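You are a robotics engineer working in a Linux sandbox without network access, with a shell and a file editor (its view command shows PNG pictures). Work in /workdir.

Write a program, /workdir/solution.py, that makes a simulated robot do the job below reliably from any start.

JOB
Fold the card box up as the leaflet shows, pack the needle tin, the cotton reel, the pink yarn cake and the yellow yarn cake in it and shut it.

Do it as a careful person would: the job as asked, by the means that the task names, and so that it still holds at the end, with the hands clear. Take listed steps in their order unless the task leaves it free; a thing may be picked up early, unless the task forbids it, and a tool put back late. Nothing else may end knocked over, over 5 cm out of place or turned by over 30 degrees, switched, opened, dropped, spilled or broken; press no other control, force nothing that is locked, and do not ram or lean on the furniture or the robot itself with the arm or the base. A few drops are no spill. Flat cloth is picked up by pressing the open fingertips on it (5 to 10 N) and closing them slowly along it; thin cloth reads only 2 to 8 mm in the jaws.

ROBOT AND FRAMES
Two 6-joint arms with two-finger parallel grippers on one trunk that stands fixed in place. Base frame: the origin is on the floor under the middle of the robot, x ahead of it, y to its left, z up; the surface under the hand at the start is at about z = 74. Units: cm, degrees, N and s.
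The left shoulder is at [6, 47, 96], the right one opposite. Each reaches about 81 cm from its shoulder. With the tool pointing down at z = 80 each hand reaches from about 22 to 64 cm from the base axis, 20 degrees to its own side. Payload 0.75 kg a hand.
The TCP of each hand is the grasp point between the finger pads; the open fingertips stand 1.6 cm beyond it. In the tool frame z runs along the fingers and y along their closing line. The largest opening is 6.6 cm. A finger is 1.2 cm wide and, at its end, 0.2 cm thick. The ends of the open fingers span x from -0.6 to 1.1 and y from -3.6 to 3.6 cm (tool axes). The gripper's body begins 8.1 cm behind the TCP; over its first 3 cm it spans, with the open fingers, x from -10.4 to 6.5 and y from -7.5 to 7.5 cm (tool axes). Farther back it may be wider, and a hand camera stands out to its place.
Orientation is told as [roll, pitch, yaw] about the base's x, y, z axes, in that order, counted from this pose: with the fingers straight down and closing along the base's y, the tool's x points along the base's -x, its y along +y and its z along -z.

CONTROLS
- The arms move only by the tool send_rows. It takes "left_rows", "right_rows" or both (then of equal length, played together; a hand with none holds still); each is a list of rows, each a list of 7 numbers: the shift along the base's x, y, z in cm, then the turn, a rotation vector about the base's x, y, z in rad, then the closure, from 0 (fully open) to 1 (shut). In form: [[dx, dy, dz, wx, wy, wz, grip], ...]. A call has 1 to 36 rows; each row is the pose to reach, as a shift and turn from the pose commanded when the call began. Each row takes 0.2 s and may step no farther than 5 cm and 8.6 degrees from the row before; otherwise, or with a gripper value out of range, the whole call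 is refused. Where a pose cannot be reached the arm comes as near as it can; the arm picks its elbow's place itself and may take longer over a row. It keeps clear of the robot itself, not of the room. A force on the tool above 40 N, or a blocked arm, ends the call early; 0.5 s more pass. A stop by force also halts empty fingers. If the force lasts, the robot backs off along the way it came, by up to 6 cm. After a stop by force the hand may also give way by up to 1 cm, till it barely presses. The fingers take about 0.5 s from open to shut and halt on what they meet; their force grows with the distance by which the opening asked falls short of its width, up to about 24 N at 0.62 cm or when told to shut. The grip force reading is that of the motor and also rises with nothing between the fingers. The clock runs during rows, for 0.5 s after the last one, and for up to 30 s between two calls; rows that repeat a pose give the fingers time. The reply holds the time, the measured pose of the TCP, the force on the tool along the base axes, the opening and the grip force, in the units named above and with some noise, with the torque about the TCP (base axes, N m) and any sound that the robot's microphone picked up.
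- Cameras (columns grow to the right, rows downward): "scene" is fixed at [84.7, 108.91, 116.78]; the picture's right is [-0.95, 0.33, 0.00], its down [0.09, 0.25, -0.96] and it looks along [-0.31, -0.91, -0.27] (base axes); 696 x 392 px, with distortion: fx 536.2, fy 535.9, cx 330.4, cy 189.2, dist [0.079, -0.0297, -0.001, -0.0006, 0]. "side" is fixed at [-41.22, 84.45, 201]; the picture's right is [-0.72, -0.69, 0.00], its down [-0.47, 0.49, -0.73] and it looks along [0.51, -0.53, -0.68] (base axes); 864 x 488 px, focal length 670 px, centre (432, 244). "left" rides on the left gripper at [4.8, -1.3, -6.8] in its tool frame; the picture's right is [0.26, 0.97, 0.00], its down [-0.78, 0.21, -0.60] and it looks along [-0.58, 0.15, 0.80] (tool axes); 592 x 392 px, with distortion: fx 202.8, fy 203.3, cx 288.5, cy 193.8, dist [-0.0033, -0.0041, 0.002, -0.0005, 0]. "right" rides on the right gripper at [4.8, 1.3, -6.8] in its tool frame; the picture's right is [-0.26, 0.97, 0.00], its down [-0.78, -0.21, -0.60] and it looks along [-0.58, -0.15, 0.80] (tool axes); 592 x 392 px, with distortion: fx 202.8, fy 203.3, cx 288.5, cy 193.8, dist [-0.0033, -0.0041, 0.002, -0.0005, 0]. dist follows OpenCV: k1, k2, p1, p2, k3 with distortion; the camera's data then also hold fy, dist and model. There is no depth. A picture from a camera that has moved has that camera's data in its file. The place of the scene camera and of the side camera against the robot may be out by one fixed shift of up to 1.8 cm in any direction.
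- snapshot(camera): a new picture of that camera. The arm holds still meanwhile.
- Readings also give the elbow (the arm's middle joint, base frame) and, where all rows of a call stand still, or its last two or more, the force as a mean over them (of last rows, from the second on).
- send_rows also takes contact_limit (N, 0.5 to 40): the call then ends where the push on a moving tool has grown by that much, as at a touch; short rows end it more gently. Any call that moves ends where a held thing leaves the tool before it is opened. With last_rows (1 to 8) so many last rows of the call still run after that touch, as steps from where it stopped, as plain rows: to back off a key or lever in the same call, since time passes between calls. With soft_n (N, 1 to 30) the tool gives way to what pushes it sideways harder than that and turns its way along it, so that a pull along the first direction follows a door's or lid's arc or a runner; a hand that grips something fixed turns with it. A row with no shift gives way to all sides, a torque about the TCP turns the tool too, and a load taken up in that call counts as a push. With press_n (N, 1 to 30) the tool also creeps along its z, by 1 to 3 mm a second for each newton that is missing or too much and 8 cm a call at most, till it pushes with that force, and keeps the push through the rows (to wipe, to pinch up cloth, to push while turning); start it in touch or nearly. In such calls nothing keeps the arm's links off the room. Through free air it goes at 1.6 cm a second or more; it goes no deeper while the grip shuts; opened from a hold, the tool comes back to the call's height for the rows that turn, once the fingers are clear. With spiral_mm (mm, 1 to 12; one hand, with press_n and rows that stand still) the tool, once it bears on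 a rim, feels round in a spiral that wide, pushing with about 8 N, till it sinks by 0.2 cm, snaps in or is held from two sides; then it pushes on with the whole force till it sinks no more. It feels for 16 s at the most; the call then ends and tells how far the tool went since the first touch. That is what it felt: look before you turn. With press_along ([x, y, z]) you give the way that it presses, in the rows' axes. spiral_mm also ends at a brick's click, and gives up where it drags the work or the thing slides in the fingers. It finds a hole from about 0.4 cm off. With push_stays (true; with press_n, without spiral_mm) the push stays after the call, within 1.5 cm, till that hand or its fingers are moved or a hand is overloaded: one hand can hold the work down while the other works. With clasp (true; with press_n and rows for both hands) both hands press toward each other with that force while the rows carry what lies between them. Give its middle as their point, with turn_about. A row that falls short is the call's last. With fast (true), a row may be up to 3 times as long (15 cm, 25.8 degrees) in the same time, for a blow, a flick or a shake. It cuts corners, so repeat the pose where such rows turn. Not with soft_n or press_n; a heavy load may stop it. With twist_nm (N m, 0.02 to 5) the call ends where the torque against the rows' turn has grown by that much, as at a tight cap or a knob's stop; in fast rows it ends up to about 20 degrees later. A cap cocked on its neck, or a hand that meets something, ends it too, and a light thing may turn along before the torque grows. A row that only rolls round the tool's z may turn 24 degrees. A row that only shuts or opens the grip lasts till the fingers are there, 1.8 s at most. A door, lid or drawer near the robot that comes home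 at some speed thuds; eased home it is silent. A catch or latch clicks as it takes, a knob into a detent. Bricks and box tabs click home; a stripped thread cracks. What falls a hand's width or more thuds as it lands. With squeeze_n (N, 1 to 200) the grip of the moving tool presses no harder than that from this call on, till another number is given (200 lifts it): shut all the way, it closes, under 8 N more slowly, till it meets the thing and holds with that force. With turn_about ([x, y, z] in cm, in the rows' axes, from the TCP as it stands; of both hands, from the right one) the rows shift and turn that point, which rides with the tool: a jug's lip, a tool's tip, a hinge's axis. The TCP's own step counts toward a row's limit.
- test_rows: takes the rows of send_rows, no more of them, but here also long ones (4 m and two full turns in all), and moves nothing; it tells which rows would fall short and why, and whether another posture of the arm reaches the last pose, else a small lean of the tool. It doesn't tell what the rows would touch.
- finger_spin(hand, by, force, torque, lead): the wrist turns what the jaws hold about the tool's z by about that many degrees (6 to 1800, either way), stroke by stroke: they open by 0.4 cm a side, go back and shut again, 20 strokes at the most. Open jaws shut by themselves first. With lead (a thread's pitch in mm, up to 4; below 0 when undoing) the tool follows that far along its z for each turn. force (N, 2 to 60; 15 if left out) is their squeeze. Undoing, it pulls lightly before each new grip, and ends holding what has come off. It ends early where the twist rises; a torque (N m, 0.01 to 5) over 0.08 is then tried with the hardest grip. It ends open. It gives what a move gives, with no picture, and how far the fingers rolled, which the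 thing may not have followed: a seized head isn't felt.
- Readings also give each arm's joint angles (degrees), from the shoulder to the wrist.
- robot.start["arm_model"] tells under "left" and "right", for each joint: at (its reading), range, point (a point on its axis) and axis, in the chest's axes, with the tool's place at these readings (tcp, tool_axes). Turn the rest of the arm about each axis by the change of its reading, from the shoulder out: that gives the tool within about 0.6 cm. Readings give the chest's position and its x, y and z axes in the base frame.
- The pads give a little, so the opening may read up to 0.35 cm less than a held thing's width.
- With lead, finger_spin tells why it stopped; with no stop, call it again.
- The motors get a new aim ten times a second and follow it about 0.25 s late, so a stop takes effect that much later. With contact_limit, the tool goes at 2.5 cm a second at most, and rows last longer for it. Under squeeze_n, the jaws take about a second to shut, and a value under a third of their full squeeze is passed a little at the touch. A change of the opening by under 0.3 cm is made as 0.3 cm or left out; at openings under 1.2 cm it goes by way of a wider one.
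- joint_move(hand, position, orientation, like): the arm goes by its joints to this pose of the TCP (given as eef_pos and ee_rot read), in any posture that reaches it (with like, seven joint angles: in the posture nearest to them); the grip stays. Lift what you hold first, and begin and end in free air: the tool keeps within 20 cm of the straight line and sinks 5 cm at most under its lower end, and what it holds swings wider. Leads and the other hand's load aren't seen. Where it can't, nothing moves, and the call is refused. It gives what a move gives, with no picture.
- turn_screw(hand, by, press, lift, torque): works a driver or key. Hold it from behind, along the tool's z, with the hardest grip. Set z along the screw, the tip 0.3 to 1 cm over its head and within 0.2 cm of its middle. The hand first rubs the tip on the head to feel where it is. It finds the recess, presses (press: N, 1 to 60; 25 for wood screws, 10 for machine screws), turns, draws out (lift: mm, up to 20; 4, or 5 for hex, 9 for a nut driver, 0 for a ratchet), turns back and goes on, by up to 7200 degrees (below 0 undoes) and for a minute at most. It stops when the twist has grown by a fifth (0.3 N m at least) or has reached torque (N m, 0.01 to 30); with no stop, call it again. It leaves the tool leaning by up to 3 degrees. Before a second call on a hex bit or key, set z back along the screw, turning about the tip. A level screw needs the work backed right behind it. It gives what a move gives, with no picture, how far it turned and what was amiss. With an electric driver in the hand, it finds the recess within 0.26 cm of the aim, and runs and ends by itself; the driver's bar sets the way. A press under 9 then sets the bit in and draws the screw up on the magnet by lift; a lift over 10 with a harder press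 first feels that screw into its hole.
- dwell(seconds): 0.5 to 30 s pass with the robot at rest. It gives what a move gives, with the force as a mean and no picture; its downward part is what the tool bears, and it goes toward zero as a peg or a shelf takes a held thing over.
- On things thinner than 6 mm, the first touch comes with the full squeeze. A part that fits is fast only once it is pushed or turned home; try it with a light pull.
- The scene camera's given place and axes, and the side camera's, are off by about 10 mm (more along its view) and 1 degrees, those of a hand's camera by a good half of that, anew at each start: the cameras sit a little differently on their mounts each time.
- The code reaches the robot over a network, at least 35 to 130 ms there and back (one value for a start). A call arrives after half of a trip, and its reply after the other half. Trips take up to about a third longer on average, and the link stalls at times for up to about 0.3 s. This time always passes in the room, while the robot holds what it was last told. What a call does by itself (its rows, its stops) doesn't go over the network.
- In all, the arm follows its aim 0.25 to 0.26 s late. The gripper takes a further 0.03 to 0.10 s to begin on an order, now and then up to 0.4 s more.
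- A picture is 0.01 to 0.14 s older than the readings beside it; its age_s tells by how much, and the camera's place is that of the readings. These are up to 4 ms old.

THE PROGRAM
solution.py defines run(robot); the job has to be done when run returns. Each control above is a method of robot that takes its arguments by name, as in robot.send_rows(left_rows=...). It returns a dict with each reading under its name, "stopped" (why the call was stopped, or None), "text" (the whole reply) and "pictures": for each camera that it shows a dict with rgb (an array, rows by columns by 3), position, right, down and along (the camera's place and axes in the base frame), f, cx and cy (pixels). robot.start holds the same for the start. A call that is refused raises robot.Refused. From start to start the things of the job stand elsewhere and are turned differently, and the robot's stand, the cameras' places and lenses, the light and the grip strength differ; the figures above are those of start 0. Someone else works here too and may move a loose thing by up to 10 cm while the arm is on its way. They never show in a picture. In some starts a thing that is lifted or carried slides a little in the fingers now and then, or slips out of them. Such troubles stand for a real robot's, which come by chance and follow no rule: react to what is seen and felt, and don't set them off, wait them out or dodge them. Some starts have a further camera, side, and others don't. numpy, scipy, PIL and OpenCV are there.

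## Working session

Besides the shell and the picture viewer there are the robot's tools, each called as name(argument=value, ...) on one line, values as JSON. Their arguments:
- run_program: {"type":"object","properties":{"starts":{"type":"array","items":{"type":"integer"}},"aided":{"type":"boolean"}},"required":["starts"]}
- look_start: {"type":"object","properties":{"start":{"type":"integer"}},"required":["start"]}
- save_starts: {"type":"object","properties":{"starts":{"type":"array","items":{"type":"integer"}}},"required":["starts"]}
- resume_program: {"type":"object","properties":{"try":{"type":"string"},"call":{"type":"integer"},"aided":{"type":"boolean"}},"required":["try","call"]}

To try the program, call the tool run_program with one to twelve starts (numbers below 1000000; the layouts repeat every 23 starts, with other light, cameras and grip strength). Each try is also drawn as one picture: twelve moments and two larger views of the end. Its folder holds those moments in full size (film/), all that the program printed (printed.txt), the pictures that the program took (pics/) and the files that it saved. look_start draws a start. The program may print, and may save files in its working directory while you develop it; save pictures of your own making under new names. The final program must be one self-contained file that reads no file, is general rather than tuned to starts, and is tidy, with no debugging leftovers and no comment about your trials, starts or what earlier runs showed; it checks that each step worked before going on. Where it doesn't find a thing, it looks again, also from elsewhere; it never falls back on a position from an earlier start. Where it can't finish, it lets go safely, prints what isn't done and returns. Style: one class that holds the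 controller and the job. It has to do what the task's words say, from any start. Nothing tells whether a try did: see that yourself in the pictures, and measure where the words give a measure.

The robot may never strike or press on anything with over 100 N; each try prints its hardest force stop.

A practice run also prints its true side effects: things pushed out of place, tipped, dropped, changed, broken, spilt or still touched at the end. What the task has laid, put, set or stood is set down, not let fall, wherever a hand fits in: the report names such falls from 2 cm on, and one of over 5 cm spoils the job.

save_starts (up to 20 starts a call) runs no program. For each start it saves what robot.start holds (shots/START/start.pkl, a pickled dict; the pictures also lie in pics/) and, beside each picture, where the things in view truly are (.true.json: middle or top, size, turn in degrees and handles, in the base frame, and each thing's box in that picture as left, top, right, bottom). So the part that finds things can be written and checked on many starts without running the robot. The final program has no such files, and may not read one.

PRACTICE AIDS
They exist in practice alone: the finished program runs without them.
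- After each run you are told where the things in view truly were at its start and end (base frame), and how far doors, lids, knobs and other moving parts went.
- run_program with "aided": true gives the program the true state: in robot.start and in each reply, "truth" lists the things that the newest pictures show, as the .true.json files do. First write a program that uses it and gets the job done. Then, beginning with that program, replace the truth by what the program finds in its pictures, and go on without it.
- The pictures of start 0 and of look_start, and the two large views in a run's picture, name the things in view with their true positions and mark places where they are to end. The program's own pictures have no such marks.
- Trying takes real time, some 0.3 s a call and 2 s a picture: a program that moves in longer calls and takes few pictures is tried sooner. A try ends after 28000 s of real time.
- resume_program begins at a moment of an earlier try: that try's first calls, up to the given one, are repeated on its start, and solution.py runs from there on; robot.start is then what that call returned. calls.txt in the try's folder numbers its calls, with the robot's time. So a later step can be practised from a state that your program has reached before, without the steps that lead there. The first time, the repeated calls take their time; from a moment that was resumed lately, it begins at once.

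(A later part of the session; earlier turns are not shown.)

```bash
cd /workdir && cat prog/c_vision.py
```

```text
    # Pictures.

    def snapshot(self, hand):
        return self.read_picture(hand, self.robot.snapshot(camera=hand)['pictures'][hand])

    def read_picture(self, hand, picture):
        """A picture with its camera, its colours against the table's and what each pixel shows."""
        rgb = picture['rgb'].astype(np.float32)
        view = SimpleNamespace(hand=hand, joints=self.joints(hand), dist=vec(*picture['dist']),
                               focal=vec(picture['f'], picture['fy']),
                               centre=vec(picture['cx'], picture['cy']),
                               sharp=cv2.GaussianBlur(rgb, (0, 0), 0.6))
        self.place_camera(view, self.offsets[hand], self.mounts[hand])
        logs = np.log(cv2.GaussianBlur(rgb, (0, 0), 1.0) + 4)
        on_table = self.rectified(view, logs, np.arange(30, 57), np.arange(-55, 56)).reshape(-1, 3)
        on_table = on_table[on_table[:, 2] > 0]
        if len(on_table) < 100:
            on_table = logs.reshape(-1, 3)
        bright = on_table[on_table[:, 2] > np.percentile(on_table[:, 2], 97) - 0.25]
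        logs -= np.median(bright, axis=0)
        view.redness, view.yellowness = logs[..., 0] - logs[..., 1], logs[..., 1] - logs[..., 2]
        view.light = logs.mean(axis=2)
        warmth = view.redness + view.yellowness
        card = ((warmth > 0.22) & (view.light > -1.2) & (view.redness < view.yellowness + 0.02)
                & (view.redness > 0.03) & (view.yellowness < 0.42))
        table = (warmth < 0.18) & (view.light > -0.6) & (np.abs(view.redness) < 0.15)
        view.kinds = (card * INSIDE + table * OUTSIDE).astype(np.float32)
        edge = [(self.table_edge, y, self.origin[2]) for y in range(-70, 71, 2)]
        far = [(90, y, self.origin[2]) for y in range(70, -71, -2)]
        view.kinds *= self.filled(view, [np.array(edge + far)])
        return view

    @staticmethod
    def mount(hand, error):
        """The hand camera's place and axes in the tool frame."""
        k = HANDS[hand]
        along = unit(vec(-0.577, 0.153 * k, 0.802))
        right = unit(np.cross(vec(-0.776, 0.205 * k, -0.597), along))
        axes = np.column_stack([right, np.cross(along, right), along])
        return vec(4.76, -1.27 * k, -6.75) + error[:3], rot(*error[3:]) @ axes

    def place_camera(self, view, offsets, mount_error):
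        tcp, tool = self.arm(view.hand, view.joints + offsets)[:2]
        place, axes = self.mount(view.hand, mount_error)
        view.place, view.axes = tcp + tool @ place, tool @ axes

    @staticmethod
    def lens(view, points):
        """The pixels of points in the camera's own frame."""
        flat = points[..., :2] / np.maximum(points[..., 2:], 1e-2)
        x, y = flat[..., 0], flat[..., 1]
        r = np.minimum(x * x + y * y, 4.0)
        k1, k2, p1, p2, k3 = view.dist
        gain = 1 + r * (k1 + r * (k2 + r * k3)) + 2 * np.clip(p1 * y + p2 * x, -0.1, 0.1)
        return (flat * gain[..., None] + r[..., None] * vec(p2, p1)) * view.focal + view.centre

    def pixels(self, view, points):
        return self.lens(view, (points - view.place) @ view.axes)

    def rectified(self, view, image, xs, ys):
        """An image as it lies on the table, with x down the rows and y along them."""
        grid = np.stack(np.meshgrid(xs, ys, [self.origin[2]], indexing='ij'), axis=-1)[:, :, 0]
        pixels = np.clip(self.pixels(view, grid), -9, 9999).astype(np.float32)
        return cv2.remap(image, pixels, None, cv2.INTER_NEAREST)

    def filled(self, view, polygons):
        mask = np.zeros(view.light.shape, np.uint8)
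        for polygon in polygons:
            pixels = np.clip(self.pixels(view, polygon), -2e4, 2e4)
            cv2.fillPoly(mask, [np.round(pixels * 16).astype(np.int32)], 1, shift=4)
        return mask

    @staticmethod
    def sampled(image, pixels, order=0):
        return map_coordinates(image, [pixels[..., 1], pixels[..., 0]], order=order)

    def find_edges(self, image, kinds, pixels, normals, reach):
        """The strongest step from a dark inside to a bright outside along each normal."""
        steps = np.arange(-reach - 3, reach + 3.1, 0.5)
        line = pixels[:, None] + steps[:, None] * normals[:, None]
        values, kind = self.sampled(image, line, 1), self.sampled(kinds, line)
        rise = values[:, 8:-4] - values[:, 4:-8]
        usable = rise * (kind[:, :-12] == INSIDE) * (kind[:, 12:] == OUTSIDE)
        best = np.clip(usable.argmax(axis=1), 1, rise.shape[1] - 2)
        rows = np.arange(len(best))
        before, peak, after = (rise[rows, best + i] for i in (-1, 0, 1))
        fine = np.clip((before - after) / np.minimum(2 * (before - 2 * peak + after), -1e-6), -1, 1)
        return pixels + (steps[best + 6] + fine / 2)[:, None] * normals, usable[rows, best] > 15

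    # The box in pictures.

    @staticmethod
    def shape(angles):
        """Each panel's rim, the rim's direction and the inner face's normal in the box frame."""
        parts = {None: SimpleNamespace(turn=np.eye(3), shift=vec(0, 0, HALF_CARD))}
        for name, flat in PANELS.items():
            parent, fold = parts[flat.parent], rot(*angles[name] * flat.axis)
            turn = parent.turn @ fold
            shift = parent.shift + parent.turn @ (flat.crease - fold @ flat.crease)
            parts[name] = SimpleNamespace(turn=turn, shift=shift, rim=flat.rim @ turn.T + shift,
                                          along=flat.along @ turn.T,
                                          face=np.tile(turn[:, 2], (len(flat.rim), 1)))
        del parts[None]
        return parts

    def box_mask(self, view, angles, origin, axes):
        return self.filled(view, [origin + (part.rim + s * HALF_CARD * part.face) @ axes.T
                                  for part in self.shape(angles).values() for s in (1, -1)])

    def silhouette(self, view, angles, origin, axes, panels):
        """The rim points that border the box's image: which, on what face, and their normals."""
        parts = self.shape(angles)
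        rim, along, face = (np.vstack([getattr(parts[name], field) for name in panels])
                            for field in ('rim', 'along', 'face'))
        outward, sight = np.cross(along, face), (view.place - origin) @ axes - rim
        depth = -HALF_CARD * np.sign((sight * outward).sum(1) * (sight * face).sum(1))[:, None]
        edge = rim + depth * face
        here, ahead, outside = (self.pixels(view, origin + (edge + shift) @ axes.T)
                                for shift in (0, 0.05 * along, 0.1 * outward + depth * face))
        normals = unit(ahead - here)[:, ::-1] * vec(1, -1)
        normals *= np.sign(((outside - here) * normals).sum(1))[:, None]
        free = 1 - self.box_mask(view, angles, origin, axes)
        chosen = self.sampled(free, here + 2.5 * normals) * self.sampled(free, here + 6 * normals)
        chosen = np.flatnonzero(chosen)
        return chosen, depth[chosen], normals[chosen]

    def fit_box(self, view, panels, hinges=(), reach=12, floating=False):
        """Match the edges of some panels: by the box's place, some hinges and, if the camera's
        pose is in doubt, the box's height and tilt."""
        doubt = 1.0 if floating else 1e-3
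        spread = np.r_[3, 3, 3 * doubt, 6 * doubt, 6 * doubt, 8, np.full(len(hinges), 10.0)]

        def state(x):
            folds = {name: self.angles[name] + more for name, more in zip(hinges, x[6:])}
            return {**self.angles, **folds}, self.origin + x[:3], rot(*x[3:6]) @ self.axes

        def points(x):
            parts = self.shape(state(x)[0])
            rim = np.vstack([parts[name].rim for name in panels])[chosen]
            return rim + depth * np.vstack([parts[name].face for name in panels])[chosen]

        def pixels(x):
            _, origin, axes = state(x)
            return self.pixels(view, origin + points(x) @ axes.T)

        def misfit(x):
            return ((pixels(x) - found) * normals).sum(1)

        x = np.zeros(len(spread))
        for span in (span for span in (30, 20, 12, 8, 5, 3, 3) if span <= reach):
            chosen, depth, normals = self.silhouette(view, *state(x), panels)
            found, seen = self.find_edges(view.sharp[..., 2], view.kinds, pixels(x), normals, span)
            x, sigma = robust_step(misfit, x, spread, span / 5, 0.2 * seen)
        good = seen & (np.abs(misfit(x)) < 1.5)
        inner, outer = (self.sampled(view.kinds, pixels(x) + k * normals) for k in (-3, 3))
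        angles, origin, axes = state(x)
        return SimpleNamespace(angles=angles, origin=origin, axes=axes, sigma=sigma, view=view,
                               share=good.sum() / max((good | (inner * outer != 0)).sum(), 20),
                               points=points(x)[good], found=found[good], normals=normals[good])

    def best_angle(self, view, hinge):
        """The fold at which the box best covers the card in the picture."""
        def score(angle):
            mask = self.box_mask(view, {**self.angles, hinge: angle}, self.origin, self.axes)
            return (view.kinds * mask).sum() - 2 * abs(angle - self.angles[hinge])
        return max([self.angles[hinge], *range(0, 111, 5)], key=score)

    def search_box(self, views, turns, radius):
        """Move and turn the box frame to where the box's outline best fits pictures."""
        xs, ys = np.arange(-20, 110), np.arange(-85, 86)
        ground = np.clip(sum(self.rectified(view, view.kinds, xs, ys) for view in views), -1, 1)
        eye = (views[0].place - self.origin) @ self.axes
        outlines = [eye[:2] + (part.rim[:, :2] - eye[:2]) * eye[2] / (eye[2] - part.rim[:, 2:])
                    for part in self.shape(self.angles).values()]
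        far = np.hypot(*np.meshgrid(xs[45:-45] - self.origin[0], ys[45:-45] - self.origin[1],
                                    indexing='ij')) > radius
        best = (-np.inf,)
        for turn in turns:
            axes = rot(z=turn) @ self.axes
            body = np.zeros((91, 91), np.uint8)
            for outline in outlines:
                corners = (outline @ axes[:2, :2].T + 45)[:, ::-1]
                cv2.fillPoly(body, [np.round(corners * 16).astype(np.int32)], 1, shift=4)
            ring = cv2.dilate(body, np.ones((7, 7))) - body
            pattern = (body / body.sum() - ring / ring.sum()).astype(np.float32)
            scores = cv2.matchTemplate(ground, pattern, cv2.TM_CCORR) - 9 * far
            i, j = np.unravel_index(scores.argmax(), scores.shape)
            if scores[i, j] > best[0]:
                best = scores[i, j], vec(xs[i + 45], ys[j + 45], self.origin[2]), axes
        _, self.origin, self.axes = best

    def look(self, hand, y, hinges=(), panels=tuple(PANELS)):
        """Find the box anew from above a place along it, and how far some hinges are folded."""
        def carried(name):
            return name is not None and (name in hinges or carried(PANELS[name].parent))

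        steady = [name for name in panels if not carried(name)]
        home = 1 if hand == self.back else -1
        for x, higher, camera in ((0, 0, 90), (0, 0, 90), (-4, 5, 135), (0, 8, 180), (0, 4, 90)):
            tip = vec(x, y, max(17, self.clear_height()) + higher)
            self.travel(hand, Way(tip, lean(0, 0, camera * home), OPEN), hold=2)
            view = self.snapshot(hand)
            before = self.origin
            if self.match_box(view, steady, panels, hinges):
                if np.linalg.norm(self.origin - before) < 3:
                    return
            else:
                known = self.origin, self.axes
                self.search_box([view], range(-45, 46, 3), 14)
                if not self.match_box(view, steady, panels, hinges):
                    self.origin, self.axes = known
        raise RuntimeError('the box is not to be seen')

    def match_box(self, view, steady, panels, hinges):
        known = self.origin, self.axes, dict(self.angles)
        if hinges and steady:
            fit = self.fit_box(view, steady)
            if fit.share > 0.7:
                self.origin, self.axes = fit.origin, fit.axes
        for hinge in hinges:
            self.angles[hinge] = self.best_angle(view, hinge)
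        fit = self.fit_box(view, panels, hinges)
        if fit.share < 0.65 or fit.sigma[:2].max() > 0.3 or fit.sigma[5] > 1:
            self.origin, self.axes, self.angles = known
            return False
        self.origin, self.axes, self.angles = fit.origin, fit.axes, fit.angles
        return True

    # Calibration.

    def fit_fingers(self, view):
        """Match the open fingers' edges, which tie the camera to the fingertips."""
        points, along = [], []
        for s in (1, -1):
            for start, direction, sense, span in (
                    (vec(0.84, 3.585 * s, 1.63), vec(0.204, 0.426 * s, -1), -s, (0.3, 3, 14)),
                    (vec(0, 3.3 * s, 1.63), vec(-1, 0, 0), s, (-0.3, 0.3, 6)),
                    (vec(-0.12, 3.3 * s, 1.63), vec(-0.36, 0.099 * s, -1), s, (0.3, 5, 20))):
                points += [start + t * direction for t in np.linspace(*span)]
                along += [sense * direction] * span[2]
        points, along = np.array(points), np.array(along)

        def pixels(error, shift=0):
            place, axes = self.mount(view.hand, error)
            return self.lens(view, (points + shift - place) @ axes)

        def misfit(error):
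            return ((pixels(error) - found) * normals).sum(1)[seen]

        red = view.sharp[..., 0]
        kinds = np.where(red < 100, INSIDE, OUTSIDE)
        error = np.zeros(6)
        for reach in (30, 20, 12, 8, 5, 3, 3):
            normals = unit(pixels(error, 0.02 * along) - pixels(error))[:, ::-1] * vec(-1, 1)
            found, seen = self.find_edges(red, kinds, pixels(error), normals, reach)
            error, _ = robust_step(misfit, error, MOUNT_SPREAD, reach / 5, 0.5)
        return error, misfit

    def calibrate(self, fits, fingers):
        """Find the joints' offsets, the cameras' mounts and the blank's place from all pictures."""
        def split(x):
            return (dict(zip(HANDS, x[:12].reshape(2, 6))), dict(zip(HANDS, x[12:24].reshape(2, 6))),
                    self.origin + x[24:27], rot(z=x[27]) @ self.axes)

        def misfit(x):
            offsets, mounts, origin, axes = split(x)
            errors = [fingers[hand](mounts[hand]) for hand in HANDS]
            for fit in fits:
                self.place_camera(fit.view, offsets[fit.view.hand], mounts[fit.view.hand])
                pixels = self.pixels(fit.view, origin + fit.points @ axes.T)
                errors.append(((pixels - fit.found) * fit.normals).sum(1))
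            return np.concatenate(errors)

        weight = np.concatenate([np.full(len(fingers[hand](np.zeros(6))), 1.0) for hand in HANDS]
                                + [np.full(len(fit.points), 0.1) for fit in fits])
        spread = np.r_[OFFSET_SPREAD, OFFSET_SPREAD, MOUNT_SPREAD, MOUNT_SPREAD, 5, 5, 0.2, 10]
        x = np.r_[(*self.offsets.values(), *self.mounts.values(), np.zeros(4))]
        for scale in (8, 4, 2, 1, 1):
            x, _ = robust_step(misfit, x, spread, scale, weight)
        error = np.median(np.abs(misfit(x)))
        self.offsets, self.mounts, self.origin, self.axes = split(x)
        return error

    # The things in pictures.

    def find_thing(self, view, name, floor=0.0):
        """The places where a thing's colour and outline fit: (x, y, turn) and the misfit."""
        thing = THINGS[name]
        found = []
        for margin in (0.0, 0.11) if name == 'cotton reel' else (0.0,):
            coloured = ((view.redness > thing.redness[0]) & (view.redness < thing.redness[1])
                        & (view.yellowness > thing.yellowness[0] + margin)
                        & (view.yellowness < thing.yellowness[1]) & (view.light > -1.7))
            mask = cv2.morphologyEx(coloured.astype(np.uint8), cv2.MORPH_OPEN, np.ones((3, 3)))
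            mask = cv2.dilate(mask, cv2.getStructuringElement(cv2.MORPH_CROSS, (3, 3)))
            for contour in cv2.findContours(mask, cv2.RETR_EXTERNAL, cv2.CHAIN_APPROX_NONE)[0]:
                hull = cv2.convexHull(contour)
                inside = cv2.fillConvexPoly(np.zeros_like(mask), hull, 1) > 0
                if 60 < inside.sum() < 2e4 and coloured[inside].mean() > 0.55:
                    found += self.fit_thing(view, name, hull[:, 0].astype(float), floor)
        return sorted(found, key=lambda sighting: sighting[1])

    def fit_thing(self, view, name, hull, floor):
        """Match how far a blob and the thing's image extend in each direction."""
        thing = THINGS[name]
        top = self.origin[2] + floor + thing.height
        camera = np.array([[view.focal[0], 0, view.centre[0]], [0, view.focal[1], view.centre[1]],
                           [0, 0, 1]])
        rays = cv2.undistortPoints(hull[:, None], camera, view.dist)[:, 0]
        rays = np.column_stack([rays, np.ones(len(rays))]) @ view.axes.T
        if rays[:, 2].max() > -0.3:
            return []
        blob = view.place[:2] + rays[:, :2] * (top - view.place[2]) / rays[:, 2:]
        compass = np.column_stack([cosd(np.arange(0, 360, 15)), sind(np.arange(0, 360, 15))])
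        extent, farthest = (blob @ compass.T).max(0), hull[(blob @ compass.T).argmax(0)]
        beyond = farthest + 3 * unit(farthest - hull.mean(0))
        unhidden = ((view.light > -0.95) | (np.abs(view.redness) > 0.25)).astype(np.uint8)
        clear = self.sampled(cv2.erode(unhidden, np.ones((3, 3))), beyond) > 0
        rim = compass * thing.width / 2
        if thing.length > thing.width:
            rim = rim * 0.2 + np.sign(compass) * (vec(thing.length, thing.width) - 0.6) / 2
        shrink = (view.place[2] - top) / (view.place[2] - top + thing.height)

        def misfit(x):
            upper = start[:2] + x[:2] + rim @ rot(z=start[2] + x[2])[:2, :2].T
            lower = view.place[:2] + (upper - view.place[:2]) * shrink
            least = (upper @ compass.T).max(0)
            most = np.maximum(least, (lower @ compass.T).max(0))
            if name != 'cotton reel':
                least = most
            return (extent + x[3] - np.clip(extent + x[3], least, most))[clear]

        if clear.sum() < (20 if name == 'cotton reel' else 14):
            return []
        centre, (length, width), turn = cv2.minAreaRect(blob.astype(np.float32))
        start = vec(*centre, turn if length > width else turn + 90)
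        x = np.zeros(4)
        for scale in (1, 0.5, 0.3, 0.2):
            x, _ = robust_step(misfit, x, vec(5, 5, 30, 0.03), scale)
        place = start + x[:3]
        distance = np.linalg.norm(vec(*place[:2], top) - view.place)
        error = np.sqrt(np.mean(misfit(x) ** 2)) / (0.15 + 0.004 * distance)
        if name == 'cotton reel':
            ring = np.column_stack([place[:2] + 1.2 * compass, np.full(len(compass), top)])
            hole = np.column_stack([place[:2] + 0.3 * compass, np.full(len(compass), top)])
            wood, dark = (self.sampled(view.light, self.pixels(view, p)) for p in (ring, hole))
            error += dark.min() > wood.min() - 0.05
        on_table = 12 < place[0] < 85 and abs(place[1]) < 68
        return [(place, error + distance / 100)] if error < 1 and on_table else []
```

```bash
cd /workdir && cat prog/d_job.py
```

```text
    # Getting ready.

    def until(self, done, act, tries=4):
        """Act and check till a step has worked; after a mishap, back off and begin with a look."""
        for attempt in range(tries + 1):
            try:
                if done():
                    return
                if attempt < tries:
                    act(attempt)
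            except (RuntimeError, self.robot.Refused):
                self.back_off()
        raise RuntimeError('it did not work in several tries')

    def post(self, hand, place, leaning):
        """A way in the box frame from one in the base frame that is given for the left hand."""
        k = HANDS[hand]
        tool = lean(k * leaning[0], leaning[1], k * leaning[2])
        return Way(self.in_box_frame((place[0], k * place[1])) + vec(0, 0, place[2]),
                   self.axes.T @ tool * vec(1, self.mirror, 1), OPEN)

    def survey(self):
        """Look round with both hands, find the blank and calibrate the arms on it."""
        views = [self.read_picture(hand, self.robot.start['pictures'][hand]) for hand in HANDS]
        for hand in HANDS:
            self.travel(hand, self.post(hand, *SURVEY[-1]))
        for posts in (SURVEY, SEARCH, SURVEY):
            for hand in HANDS:
                for post in posts:
                    self.travel(hand, self.post(hand, *post), hold=2)
                    views.append(self.snapshot(hand))
                self.travel(hand, self.post(hand, *SURVEY[-1]))
            if self.find_blank(views):
                self.surveyed = views
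                return
            views = []
        raise RuntimeError('the blank is not to be seen')

    def fit_blank(self, views, reach):
        fits = [self.fit_box(view, PANELS, reach=reach, floating=True) for view in views]
        return [fit for fit in fits if fit.share > 0.8 and len(fit.points) > 25]

    def find_blank(self, views):
        fingers = {}
        for hand in HANDS:
            trials = [self.fit_fingers(view) for view in views if view.hand == hand][-3:]
            self.mounts[hand], fingers[hand] = max(
                trials, key=lambda trial: (np.abs(trial[1](trial[0])) < 1).sum())
        for view in views:
            self.place_camera(view, self.offsets[view.hand], self.mounts[view.hand])
        guesses = []
        for mirror in (1, -1):
            self.origin, self.axes = vec(42, 0, TABLE_HEIGHT), np.diag(vec(1, mirror, 1))
            self.search_box(views, range(-90, 91, 3), 35)
            guesses.append((sum(fit.share ** 4 for fit in self.fit_blank(views, 30)),
                            mirror, self.origin, self.axes))
        _, self.mirror, self.origin, self.axes = max(guesses)
        self.front, self.back = ('right', 'left')[::self.mirror]
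        for reach in (30, 12, 5):
            fits = self.fit_blank(views, reach)
            error = self.calibrate(fits, fingers)
            for view in views:
                self.place_camera(view, self.offsets[view.hand], self.mounts[view.hand])
        xs, ys = np.arange(15, 40, 0.5), np.r_[-55:-35, 35:55]
        table = sum(self.rectified(view, view.kinds, xs, ys) for view in views) < 0
        self.table_edge = xs[table.mean(axis=1) < 0.6].max(initial=15) + 0.5
        counts = [sum(fit.view.hand == hand for fit in fits) for hand in HANDS]
        return error < 1 and min(counts) >= 3

    def find_things(self):
        for name in THINGS:
            sightings = [sighting for view in self.surveyed
                         for sighting in self.find_thing(view, name)]
            if sightings:
                self.places[name] = min(sightings, key=lambda sighting: sighting[1])[0]
            else:
                self.search_thing(name)

    def search_thing(self, name):
        """Look for a thing from place after place, first on the side where it was last seen."""
        last = self.places.get(name, np.zeros(3))[1]
        for hand in sorted(HANDS, key=lambda hand: -HANDS[hand] * last):
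            for other in HANDS:
                self.stand_by(other)
            for post in SEARCH:
                self.travel(hand, self.post(hand, *post), hold=2)
                sightings = self.find_thing(self.snapshot(hand), name)
                if sightings:
                    self.places[name] = sightings[0][0]
                    self.stand_by(hand)
                    return
        raise RuntimeError(f'the {name} is not to be seen')

    def in_the_way(self, name, place):
        """Whether a thing there is in the work area or in the blank's way to it."""
        radius = THINGS[name].length / 2
        spot = place[:2] * vec(1, self.mirror)
        if np.linalg.norm(spot - np.clip(spot, *WORK_AREA)) < radius:
            return True
        shift, turn = self.way_to(FOLDING_PLACE)
        rim = np.vstack([flat.rim for flat in PANELS.values()]) - self.in_box_frame(place)
        return any(np.linalg.norm((rim + self.in_box_frame(place)) @ rot(z=part * turn).T
                                  + part * shift - self.in_box_frame(place), axis=1).min()
                   < radius + 2.5 for part in np.linspace(0.2, 1, 9))

    def parking_place(self, name):
        """The nearest bare spot of table that is out of the way."""
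        here = self.places[name]
        others = [place[:2] for other, place in self.places.items() if other != name]
        spots = [vec(x, np.sign(here[1]) * y) for x in range(30, 55, 2) for y in range(34, 53, 2)]
        for spot in sorted(spots, key=lambda spot: np.linalg.norm(spot - here[:2])):
            if (spot[0] > self.table_edge + 6 and not self.in_the_way(name, spot * vec(1, 0.95))
                    and all(np.linalg.norm(spot - other) > 11 for other in others)):
                return spot
        raise RuntimeError(f'there is no room to put the {name} aside')

    def clear_work_area(self):
        def blocking():
            return [name for name, place in self.places.items() if self.in_the_way(name, place)]

        def put_aside(_):
            name = blocking()[0]
            hand = self.sight_thing(name)
            if name in blocking():
                spot = self.parking_place(name)
                self.pick_up(hand, name)
                self.carry(hand, name, self.in_box_frame(spot), 4.5)
                self.places[name] = vec(*spot, self.places[name][2])
        self.until(lambda: not blocking(), put_aside, 10)
        for hand in HANDS:
            self.stand_by(hand)

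    # Moving the box.

    def way_to(self, place):
        """The shift and the turn, in the box frame, that put the box square at a place."""
        return (self.in_box_frame((place[0], self.mirror * place[1])),
                heading(self.axes[0]))

    def bring_box(self, place, look):
        """Slide the box to a place under two fingertips; tells whether it had to be moved."""
        for attempt in range(6):
            shift, turn = self.way_to(place)
            off = np.abs(self.axes @ shift)
            if off[0] < 0.8 + 0.1 * attempt and off[1] < 1.5 and abs(turn) < 3:
                return attempt > 0

            def stretch(choice):
                ends = (vec(0, choice[1], 0), shift + rot(z=turn) @ vec(0, choice[1], 0))
                ends = [self.origin + self.axes @ end - SHOULDER[choice[0]] for end in ends]
                return (max(np.hypot(*end[:2]) + 2 * max(22 - end[0], 0) for end in ends)
                        + 0.3 * abs(choice[1]))

            spots = (-2.5, 2.5) + ((-11, 11, 18) if self.angles['side', 1] < 30 else ())
            hand, y = min(((hand, y) for hand in HANDS for y in spots), key=stretch)
            self.stand_by(self.front if hand == self.back else self.back)
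            self.press(hand, 0, y, lean(0, 0, 180), 4.5, 8)
            start, end = vec(0, y, 0.5), shift + rot(z=turn) @ vec(0, y, 0.5)
            drag = 2.8 * unit(end - start) + vec(0, 0, -8)
            self.go(hand, Way(push=drag), Way(end, lean(0, 0, 180 + turn)), step=1, turn=3, hold=2)
            self.go(hand, Way(push=vec(0, 0, -8)), Way(push=NO_PUSH), Way(end + vec(0, 0, 8)))
            self.origin, self.axes = self.origin + self.axes @ shift, self.axes @ rot(z=turn)
            self.stand_by(hand)
            look()
        raise RuntimeError('the box does not slide into place')

    # Folding.

    def fold_flank(self, name, hand, y, crease, width, roll, opening, most, seconds):
        """Fold a side or a wing while the other hand holds the card down.

        The outer fingertip lifts the panel's edge by friction, then bends the panel far past
        upright, since the crease springs back by two fifths.
        """
        s = name[1]
        home, holder = (1, self.front) if hand == self.back else (-1, self.back)

        def at(out, up, push=(0, 0), roll=roll, tilt=0, gap=opening, aside=0):
            outer = vec(s * (crease + out), y + home * aside, up + 0.48 * sind(tilt))
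            return Way(outer - vec(s * cosd(roll), 0, -sind(roll)) * gap / 2,
                       rot(y=s * roll) @ lean(90 * home, tilt, 90 * home), gap,
                       vec(-s * push[0], 0, push[1]))

        def bending(angle, force=1):
            force *= 2.5 + max(angle - 120, 0) / 30
            out, up = rot(z=angle)[:2, :2] @ vec(width - 1.25, -HALF_CARD) + vec(0, HALF_CARD)
            return at(out, up, force * vec(sind(angle), cosd(angle)), 0, 30, 2.5, 1.5)

        def go(ways, brace=0, **pace):
            held = [Way(push=vec(s * brace, 0, -20))] * len(ways)
            self.move({hand: ways, holder: held}, **pace)

        def lift():
            go([at(width + 0.5, 1), at(width + 0.5, 0.3), at(width + 0.5, 0.3)], step=2)
            for attempt in range(6):
                force = 4.5 if attempt % 2 else 6.5
                go([at(width + 0.5, 0, (0, -2))], step=1, hold=1)
                go([at(width - 0.22, 0, (3, -2)), at(width - 0.22, 0.15, (force, 0))], 5,
                   step=0.3, hold=3)
                arc = ((8, 0), (20, 0.5), (35, 0.5), (45, 0.5)) if attempt else ((10, 0), (32, 0))
                go([at(width * cosd(a) - 0.22, width * sind(a) - low, (force, 0)) for a, low in arc],
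                   5, step=0.33, hold=2)
                if attempt and s * (self.tip(hand) - self.aim(hand).tip)[0] > -1.1:
                    return
                go([at(width + 0.9, 3), at(width + 0.6, 0.8)], step=1.5)
            raise RuntimeError('the edge slips off the fingertip')

        flat = self.angles[name] < 40
        out = width + 0.5 if flat else width * cosd(self.angles[name] - 20) + 1
        self.travel(hand, at(out, 9, gap=opening if flat else OPEN))
        if not self.push[holder].any():
            self.press(holder, -s * 3.5, y + 1, lean(90, 38, 90), 0, 20)
        if flat:
            lift()
        else:
            go([at(out, 2.5, gap=OPEN)])
        go([at(width * (0.9 * cosd(a) + 0.1 * (cosd(a) - sind(a) + part)) + HALF_CARD * sind(a),
               width * part, (force, 0), 0, tilt, gap)
            for a, part, force, tilt, gap in ((55, 0.62, 4, 13, 0.75 * opening),
                                              (72, 0.66, 3, 30, 2.5))], step=0.6)
        go([bending(a) for a in (90, 105, 120, 135, most)], step=0.6, hold=2)
        told = most
        for _ in range(5):
            tip = self.tip(hand)
            reached = heading((s * tip[0] - crease + 1.25, tip[2] - 0.38)) + 1
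            if reached > most - 2.5:
                break
            told = min(told + most - reached, most + 30)
            go([bending(told)], step=0.3, hold=2)
        self.wait(seconds)
        go([bending(a, 0) for a in (140, 120, 100)]
           + [at(1.6, up, (0, 0), 0, 30, 2.5) for up in (width - 1, 8)], step=1.2)
        self.angles[name] = 0.59 * reached

    def fold_side(self, s):
        name = 'side', s
        panels = [part for part in PANELS if part[0] not in ('front ear', 'back ear')]
        look = partial(self.look, self.front, -13, [name], panels)

        def done():
            self.stand_by(self.back)
            look()
            return self.angles[name] > 84

        def act(attempt):
            self.bring_box(FOLDING_PLACE, look)
            more = min(90 - self.angles[name], 5 * attempt) if self.angles[name] > 70 else 0
            self.fold_flank(name, self.front, -6.5 if s > 0 else -2, 8.15, 5.32, 3.5, OPEN,
                            148 + more, 9)
        self.until(done, act)

    def fold_ear(self, name):
        """Take an ear between the fingers and swing it in, far past square."""
        s = name[1]
        k, hand, holder = (1, self.back, self.front) if name[0] == 'back ear' else (
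            -1, self.front, self.back)
        look = partial(self.look, hand, 13 * k, [name],
                       [part for part in PANELS if part == name or part[0] != name[0]])

        def at(angle, height=3.2, opening=0.0):
            wall = 8.15 + (height - HALF_CARD) * cosd(self.angles['side', s])
            return Way(vec(s * (wall - 4.5 * sind(angle)), k * (8.31 + 4.5 * cosd(angle)), height),
                       lean(0, 0, k * s * (90 + angle)), opening)

        def done():
            look()
            return self.angles[name] > 80

        def act(attempt):
            if not self.push[holder].any():
                self.bring_box(FOLDING_PLACE, look)
                self.press(holder, 0, -11.5 * k, lean(-90 * k, 38, -90 * k), OPEN, 20)
            start, most = max(self.angles[name], -15), 156 + 3 * attempt
            self.travel(hand, at(start, 7.5, 5.5))
            self.go(hand, at(start, 3.2, 5.5), at(start, 3.2, 1.5), at(start), step=1.5, hold=2)
            if not 0.08 < self.gap(hand) < 0.5:
                raise RuntimeError('the ear is not between the fingers')
            self.go(hand, *map(at, np.linspace(start, most, 26)), hold=20)
            self.go(hand, *map(at, np.linspace(most, 90, 11)), at(90, 3.2, 2.4), at(90, 3.2, 2.4),
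                    at(90, 7.5, 2.4), step=1.5)
            self.angles[name] = 90.0
        self.until(done, act)

    def fold_ears(self):
        for end, hand in (('front ear', self.front), ('back ear', self.back)):
            self.stand_by(self.front if hand == self.back else self.back)
            for s in (-1, 1):
                self.angles[end, s] = min(self.angles[end, s], -12.0)
            for s in (-1, 1):
                self.fold_ear((end, s))

    def at_front(self, out, up, roll=3.5, opening=OPEN, push=(0, 0), finger=1):
        """The front hand's outer (1) or inner (-1) fingertip, from the front wall's crease."""
        middle = vec(0, -8.66 - out, up) + finger * vec(0, cosd(roll), sind(roll)) * opening / 2
        return Way(middle, rot(x=roll) @ lean(0, 0, 180), opening, vec(0, *push))

    def work_front(self, ways, brace=0, **pace):
        held = [Way(push=vec(0, -brace, -25))] * len(ways)
        self.move({self.front: ways, self.back: held}, **pace)

    def hold_floor(self, look):
        if not self.push[self.back].any():
            self.bring_box(FOLDING_PLACE, look)
< truncated lines 304-380 >
...) + rot(x=wall) @ vec(0, 5.28, 0)
        return crease + rot(x=wall + lid) @ vec(0, along, off)

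    def look_at_tray(self):
        self.look(self.front, -8)

    def fold_back_wall(self):
        """Tip the tray back till the lid's end stays off the table, then raise the lid from below."""
        grip, crease = vec(0, -8.33, 2.5), vec(0, 8.66, 0)

        def tipped(angle):
            return Way(crease + rot(x=-angle) @ (grip - crease), rot(x=-angle) @ lean(0, 0, 180))

        def raised(*steps):
            return [Way(self.on_lid(angle, 0, along, -0.3)) for angle, along in steps]

        def done():
            self.stand_by(self.front)
            self.look(self.back, 24, ['back wall'])
            return self.angles['back wall'] > 17

        def act(attempt):
            self.stand_by(self.back)
            self.look_at_tray()
            self.bring_box(LID_PLACE, self.look_at_tray)
            self.travel(self.back, Way(vec(0, 38, 16), lean(90, 50, 90), 0))
            self.travel(self.front, Way(grip + vec(0, 0, 5), lean(0, 0, 180), 3.3))
            self.go(self.front, Way(grip), Way(opening=0), hold=3)
            if not 0.5 < self.gap(self.front) < 1.3:
                raise RuntimeError('the front wall is not between the fingers')
            most = 40 + 4 * attempt
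            self.go(self.front, *map(tipped, np.linspace(0, most, 5)), step=1.5, hold=15)
            self.go(self.front, *map(tipped, np.linspace(most, 0, 5)), Way(push=vec(0, 0, -3)),
                    step=1.5, hold=3)
            self.go(self.back, Way(vec(0, 37, 1)), Way(vec(0, 29, 1)), step=1.5)
            self.go(self.back, *raised((10, 15), (20, 15), (35, 14.8), (50, 14.5), (65, 14),
                                       (80, 13.5), (88, 13.5)), step=1.2, hold=10)
            self.go(self.back, *raised((80, 13.8), (65, 13.8), (50, 13.8), (35, 13.8)),
                    Way(vec(0, 34, 8)), Way(vec(0, 38, 18)), step=1.5)
            self.go(self.front, Way(opening=2.6, push=NO_PUSH), hold=2)
            self.angles['back wall'] = 25.0
        self.until(done, act)

    def fold_on_lid(self, name, x, along, least, fold):
        """Fold a wing or the flap while the front hand holds the lid flat on the table."""
        def arc(*angles):
            return [Way(self.on_lid(angle, 0, along, 0.3) + vec(x, 0, 0)) for angle in angles]

        def look_at_lid():
            self.stand_by(self.front)
            self.look(self.back, 24, ['back wall'])

        def done():
            nonlocal rest
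            if not self.push[self.front].any():
                look_at_lid()
                self.bring_box(LID_PLACE, look_at_lid)
                self.stand_by(self.back)
                rest = self.angles['back wall']
                self.travel(self.front, arc(50)[0]._replace(tool=lean(270, 38, 270), opening=0))
                self.go(self.front, *arc(35, 25, 15, 5, 0), Way(push=vec(0, 0, -20)), step=1.5)
                self.angles['back wall'] = 0.0
            self.look(self.back, 30, [name], LID_PANELS)
            return self.angles[name] > least

        rest = self.angles['back wall']
        self.until(done, fold)
        self.travel(self.back, Way(vec(0, 38, 19)))
        self.go(self.front, Way(push=NO_PUSH), *arc(5, 15, 25, 35, 50), step=1.5)
        self.angles['back wall'] = rest

    def fold_wing(self, s):
        name = 'wing', s

        def fold(attempt):
            more = 4 * attempt if self.angles[name] > 70 else 0
            self.fold_flank(name, self.back, 24.5, 7.7, 4.52, 10, 4.5, 158 + more, 7)
        self.fold_on_lid(name, -4 * s, 9.56, 88, fold)

    def fold_flap(self):
        """Fold the flap not quite square, so that it will bear on the front wall from inside."""
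        width = 4.58

        def at(out, up, roll=3.5, opening=OPEN, push=(0, 0)):
            middle = vec(0, 30.25 + out, up) + vec(0, -cosd(roll), sind(roll)) * opening / 2
            return Way(middle, rot(x=-roll) @ lean(0, 0, 180), opening, vec(0, -push[0], push[1]))

        def bending(angle, roll=30, opening=5, force=3.5):
            out, up = rot(z=angle)[:2, :2] @ vec(width - 1.3, -HALF_CARD) + vec(0, HALF_CARD)
            return at(out, up, roll, opening, force * vec(sind(angle), cosd(angle)))

        def go(ways, brace=0, **pace):
            held = [Way(push=vec(0, brace, -25))] * len(ways)
            self.move({self.back: ways, self.front: held}, **pace)

        def fold(attempt):
            force = 4 + 0.8 * attempt
            outside = [at(width + 0.6, 1), at(width + 0.6, 0.3), at(width + 0.6, 0, push=(0, -4))]
            touch = at(width - 0.22, 0, push=(force, -4))
            self.travel(self.back, at(width + 0.6, 9))
            if self.angles['flap'] < 25:
                go(outside, step=1.5, hold=1)
                go([touch] + [at(width * cosd(a) - 0.22, width * sind(a), push=(force, 0))
                              for a in (10, 20, 30)], 3, step=0.33, hold=3)
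                go([at(width + 1.2, 3)] + outside, step=1.5, hold=1)
                go([touch, at(width - 0.3, 0.6, 12, push=(force, 0)),
                    at(width - 0.7, 1.2, 35, push=(3.5, 1))], 3, step=0.25)
            else:
                go([at(width + 0.6, 1.2), at(width - 0.7, 1.2, 35)], step=1.5)
            go([at(width - 1.7, 1.9, 45, push=(3, 1.5))], 3, step=0.25)
            go([bending(60, 40, OPEN), bending(90, 30, OPEN), bending(118)], step=0.5, hold=2)
            self.wait(3)
            go([bending(90, force=0), bending(60, force=0), at(4, width - 1.5, 30, 5),
                at(7, 7, 30, 5)], step=1.2)
            self.angles['flap'] = 74.0
        self.fold_on_lid('flap', 0, 3.6, 60, fold)

    # Packing.

    def grasp(self, hand, name):
        """The way at which the hand can take a thing with least risk of touching anything else."""
        thing, place = THINGS[name], self.places[name]
        target = vec(*place[:2], self.origin[2] + 0.9)
        inward = heading(SHOULDER[hand] - target)
        cameras = (place[2], place[2] + 180) if thing.length > thing.width else (
            inward + np.arange(0, 360, 15))
        body = np.array([(x, y, z) for x, half, z in ((-11.8, 3, -11), (6, 3, -8.5), (0, 7.6, -8.5))
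                         for y in (half, -half)])
        others = [other[:2] for key, other in self.places.items() if key != name]
        choices = []
        for camera in cameras:
            for tilt in (0, 10, 20, 30, 40, 48, -10, -20):
                tool = lean(inward, tilt, camera)
                wrist = target - tool @ (FINGERTIP + vec(0, 0, WRIST_TO_TCP)) - SHOULDER[hand]
                roll = abs(wrapped(camera - inward))
                if np.linalg.norm(wrist) > WRIST_REACH - 0.5 or roll > 160:
                    continue
                points = target + body @ tool.T
                leaflet = np.minimum(points[:, 0] - 55, 32 - np.abs(points[:, 1])).max()
                fingers = [target[:2] + s * 4.2 * tool[:2, 1] for s in (1, -1)]
                room = min([np.linalg.norm(f - other) for f in fingers for other in others] + [6])
                cost = (abs(tilt) / 10 + 20 * abs(tool[2, 1]) + roll / 90 + max(leaflet, 0) - 2 * room
                        + max(np.abs(points[:, 1]).max() - 60, 0) + max(20 - points[:, 0].min(), 0))
                choices.append((cost, Way(self.in_box_frame(place) + vec(0, 0, 0.9),
                                          self.axes.T @ tool * vec(1, self.mirror, 1), OPEN)))
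        for _, way in sorted(choices, key=lambda choice: choice[0])[:25]:
            if self.within_reach(hand, way):
                return way
        raise RuntimeError(f'the {name} is out of reach')

    def within_reach(self, hand, way):
        rows = []
        final = self.joints_for(hand, way.tip, way.tool)
        above = self.joints_for(hand, way.tip + vec(0, 0, 10), way.tool)
        for joints in ((self.goal[hand] + above) / 2, above, final):
            load = self.deflection(hand, joints, NO_PUSH)
            rows.append(self.as_row(hand, *self.arm(hand, joints + load / 2)[:2], 0.0))
        return 'fall short' not in self.robot.test_rows(**{hand + '_rows': rows})['text']

    def sight_thing(self, name):
        """Bring the nearer hand over a thing, ready to take it, and find it anew from there."""
        for _ in range(6):
            expected = self.places[name]
            hand, other = ('left', 'right') if expected[1] > 0 else ('right', 'left')
            if abs((self.origin + self.axes @ self.aim(other).tip)[1] - expected[1]) < 35:
                self.stand_by(other)
            way = self.grasp(hand, name)
            self.travel(hand, way._replace(tip=way.tip - 9 * way.tool[:, 2]), hold=2)
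            sightings = self.find_thing(self.snapshot(hand), name)
            if sightings:
                self.places[name] = sightings[0][0]
                if np.linalg.norm((self.places[name] - expected)[:2]) < 1.5:
                    return hand
            else:
                self.search_thing(name)
        raise RuntimeError(f'the {name} does not stay in view')

    def holds(self, hand, name):
        return abs(self.gap(hand) - THINGS[name].grip) < 0.55

    def pick_up(self, hand, name):
        way = self.grasp(hand, name)
        self.go(hand, way._replace(tip=way.tip - 3 * way.tool[:, 2]), hold=1)
        self.go(hand, way._replace(tip=2 * way.tip - self.tip(hand) - 3 * way.tool[:, 2]), step=1.5)
        self.go(hand, Way(opening=0), hold=6, squeeze_n=8)
        if not self.holds(hand, name):
            raise RuntimeError(f'the {name} is not between the fingers')

    def carry(self, hand, name, goal, height, tool=None):
        """Carry the held thing at a height, set it down and let go of it."""
        start, goal = self.aim(hand).tip, goal + vec(0, 0, 0.9)
        self.carrying = True
        try:
            self.go(hand, Way(vec(*start[:2], height)), Way(vec(*goal[:2], height), tool))
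            self.go(hand, Way(goal + vec(0, 0, 2)), Way(goal), step=1.5, hold=2)
        finally:
            self.carrying = False
            self.places[name][:2] = (self.origin + self.axes @ self.tip(hand))[:2]
        if not self.holds(hand, name):
            raise RuntimeError(f'the {name} has slipped')
        self.go(hand, Way(opening=min(THINGS[name].width + 1.2, OPEN)), hold=3, squeeze_n=200)
        self.go(hand, Way(goal + vec(0, 0, 8)))

    def is_packed(self, name):
        return np.abs(self.in_box_frame(self.places[name])).max() < 6.5

    def pack(self, name):
        def act(_):
            hand = self.sight_thing(name)
            if self.is_packed(name):
                return
            home = 1 if hand == self.back else -1
            x, y = THINGS[name].slot
            self.pick_up(hand, name)
            self.carry(hand, name, vec(x, home * y + 0.15, 2 * HALF_CARD),
                       self.clear_height() + 1 if hand == self.back else 9, lean(0, 0, 180))
            self.stand_by(hand)

        self.stand_by(self.back)
        self.look_at_tray()
        if not any(map(self.is_packed, THINGS)):
            self.bring_box(PACKING_PLACE, self.look_at_tray)
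        self.until(lambda: self.is_packed(name), act, 6)

    # Shutting.

    def shut_lid(self):
        """Raise the back wall, fold the lid over it and tuck the flap in behind the front wall."""
        def behind(tip, tilt, opening):
            return Way(tip + vec(0, cosd(tilt), -sind(tilt)) * opening / 2, lean(90, tilt, 180),
                       opening)

        def astride(lid, height=4.6, y=8.75):
            wall = vec(0, y, height)
            top = min((self.on_lid(90, lid, along, -HALF_CARD) for along in np.arange(3, 8, 0.02)),
                      key=lambda point: abs(np.linalg.norm(point - wall) - 6.5))
            return Way((wall + top) / 2, lean(90, heading((y - top[1], top[2] - height)), 180), 6.5)

        def done():
            self.stand_by(self.back)
            self.look(self.front, -8, ['back wall', 'lid'])
            return self.angles['back wall'] + self.angles['lid'] > 174

        def act(_):
            front, back = self.front, self.back
            low = self.angles['back wall'] - 10
            self.travel(back, behind(vec(0, 33, 4), 50, 0))
            self.travel(front, Way(vec(0, -12, 6), lean(270, 55, 270), 4))
            self.go(front, Way(vec(0, -8.95, 3.5)), step=1.5)
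            self.go(back, *[behind(self.on_lid(a, 0, 13.5, -0.3), 50, 0)
                            for a in np.linspace(low, 90, 7)], step=1.2)
            self.go(back, *[behind(self.on_lid(90, lid, along, -0.2), tilt, opening)
                            for lid, along, tilt, opening
                            in ((15, 12, 50, 0), (28, 9, 50, 3), (38, 6.5, 48, 6.5))],
                    astride(48, 4.6, 9.7), astride(58, 4.5, 9.5), astride(64), astride(69),
                    step=0.8, hold=2)
            self.go(front, Way(vec(0, -12, 4.5)), Way(vec(0, -12, 7.6)), Way(vec(0, -9.5, 7.6)),
                    step=1.2)
            self.go(front, Way(vec(0, -7.05, 7.6)), step=0.5, hold=2)
            self.move({front: [Way(vec(0, -7.2, 6.5))], back: [astride(78, 4.4)]}, step=0.25, hold=2)
            self.go(front, Way(vec(0, -10, 7)), Way(vec(0, -14, 10)), step=1)
            self.go(back, astride(84, 4.3), astride(90, 4.3), astride(91.5, 4.2), step=0.25, hold=5)
            tip = self.aim(back).tip
            self.go(back, Way(tip + vec(0, 0.7, 0.3)), Way(tip + vec(0, 2, 3)), step=0.5)
            self.angles.update({'back wall': 90.0, 'lid': 90.0})
        self.until(done, act)
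        self.stand_by(self.front)

    # The job.

    def steps(self):
        return [('find the blank', self.survey),
                ('find the things', self.find_things),
                ('clear the work area', self.clear_work_area),
                ('fold up the far side', partial(self.fold_side, 1)),
                ('fold up the near side', partial(self.fold_side, -1)),
                ('fold in the ears', self.fold_ears),
                ('raise the front wall', self.raise_front_wall),
                ('lock the front wall', self.lock_front_wall),
                ('fold the back wall', self.fold_back_wall),
                ('fold the far wing', partial(self.fold_wing, 1)),
                ('fold the near wing', partial(self.fold_wing, -1)),
                ('fold the flap', self.fold_flap),
                *[(f'pack the {name}', partial(self.pack, name)) for name in THINGS],
                ('shut the lid', self.shut_lid)]

    def run(self):
        steps = self.steps()
        for index, (_, step) in enumerate(steps):
            try:
                step()
            except (RuntimeError, self.robot.Refused) as trouble:
                self.back_off()
                print(f'Not done, as {trouble}:', ', '.join(name for name, _ in steps[index:]))
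                return
        print('The box is folded, packed and shut.')


def run(robot):
    BoxPacker(robot).run()
```

```bash
cd /workdir && sed -n 298,385p prog/d_job.py
```

```text
        held = [Way(push=vec(0, -brace, -25))] * len(ways)
        self.move({self.front: ways, self.back: held}, **pace)

    def hold_floor(self, look):
        if not self.push[self.back].any():
            self.bring_box(FOLDING_PLACE, look)
            self.press(self.back, 0, 7, lean(90, 38, 90), 0, 25)

    def raise_front_wall(self):
        """Lift the front strip's edge by friction, roll the fingertip under it and raise it."""
        at, go = self.at_front, self.work_front
        look = partial(self.look, self.front, -15, ['front wall'])

        def done():
            look()
            return self.angles['front wall'] > 33

        def act(attempt):
            self.hold_floor(look)
            force = 3.5 + 0.7 * attempt
            self.travel(self.front, at(11.7, 8))
            go([at(11.7, 1), at(11.7, 0.3), at(11.7, 0.3)], step=2)
            go([at(11.7, 0, push=(0, -4))], step=1, hold=1)
            go([at(10.9, 0, push=(force, -4)), at(10.8, 1.2, 12, push=(force, 0))], 3, step=0.33)
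            go([at(10.2, 2.8, 35, push=(2.5, 0.5))], 3, step=0.4)
            go([at(9.7 * cosd(a) + HALF_CARD * sind(a), HALF_CARD + 9.7 * sind(a), roll,
                   push=1.5 * vec(sind(a), cosd(a)))
                for a, roll in ((25, 50), (45, 45), (65, 35), (90, 30))], step=0.7, hold=3)
            go([at(5, 8.3, 30), at(9, 6, 30), at(15.5, 5, 30)])
            self.angles['front wall'] = 42.0
        self.stand_by(self.back)
        self.until(done, act)

    def lock_front_wall(self):
        """Roll the inner wall over the ears and press its tabs into the floor's slots."""
        at, go = self.at_front, self.work_front
        hinges = {'front wall': 90.0, 'wall top': 84.0, 'inner wall': 96.0}

        def on_inner_wall(angle):
            top = min(0.85 * angle, 90)
            return (vec(0, 5.46) + 0.66 * vec(-sind(top), cosd(top))
                    + rot(z=angle)[:2, :2] @ vec(HALF_CARD, 3.4))

        def roll_over():
            low = min(self.angles['front wall'] - 7, 60)
            self.travel(self.front, at(15.5, 3, 30))
            go([at(9.5 * cosd(low) + 0.4, 9.5 * sind(low), 30, 4.8, finger=-1)]
               + [at(9.3 * cosd(a) + 0.4, 9.3 * sind(a), 30, 4.8, 1.5 * vec(sind(a), cosd(a)), -1)
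                  for a in np.linspace(low, 90, 4)[1:]], step=0.9)
            go([at(*(on_inner_wall(a) + vec(0.2, 0)), 30, 4.8, 2 * vec(cosd(a), -sind(a)), -1)
                for a in (20, 40, 60, 75)], step=0.6)
            for angle, outer, force in ((90, 3.2, 3), (105, 2.8, 5), (120, 2.5, 5), (135, 2.2, 4),
                                        (150, 2.0, 3), (165, 1.8, 2)):
                span = on_inner_wall(angle) - vec(0.1, outer)
                go([at(*on_inner_wall(angle), heading((-span[0], span[1])), np.hypot(*span),
                       (0, -force), -1)], step=0.4)
            go([at(-2.7, 0.9, 0, 2.9, (0, -2), -1)], step=0.4)
            go([at(-1.5, 0.9, 0, 1.7, (0, -2), -1), at(-0.33, 0.9, 0, 0, (0, -2))], step=0.3, hold=4)
            go([at(-0.33, 0.9, 0, 1.1, (0, -2), 0)], hold=4)
            go([at(-0.33, 0.9, 0, 3, finger=0), at(-0.33, 7, 0, 3, finger=0)])

        def done():
            self.look(self.front, -9, ['front wall'])
            return self.angles['front wall'] > 80 and 'click' in self.sounds

        def act(_):
            self.hold_floor(lambda: self.look(self.front, -9))
            if self.angles['front wall'] < 80:
                roll_over()
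            else:
                self.travel(self.front, at(-0.6, 7, 0, 0))
            self.angles.update(hinges)
            go([at(-0.6, 7, 0, 0), at(-0.6, 5.9, 0, 0)], hold=2)
            go([at(-0.6, 5.7, 0, 0, (0, -20))], hold=4)
            go([at(-0.6, 9, 0, 0)])
        self.sounds = ''
        self.until(done, act)
        self.stand_by(self.back)

    @staticmethod
    def on_lid(wall, lid, along, off):
        """A point along the lid from its crease and off its middle plane, toward the inside."""
        crease = vec(0, 8.66, HALF_CARD) + rot(x=wall) @ vec(0, 5.28, 0)
        return crease + rot(x=wall + lid) @ vec(0, along, off)

    def look_at_tray(self):
        self.look(self.front, -8)
```

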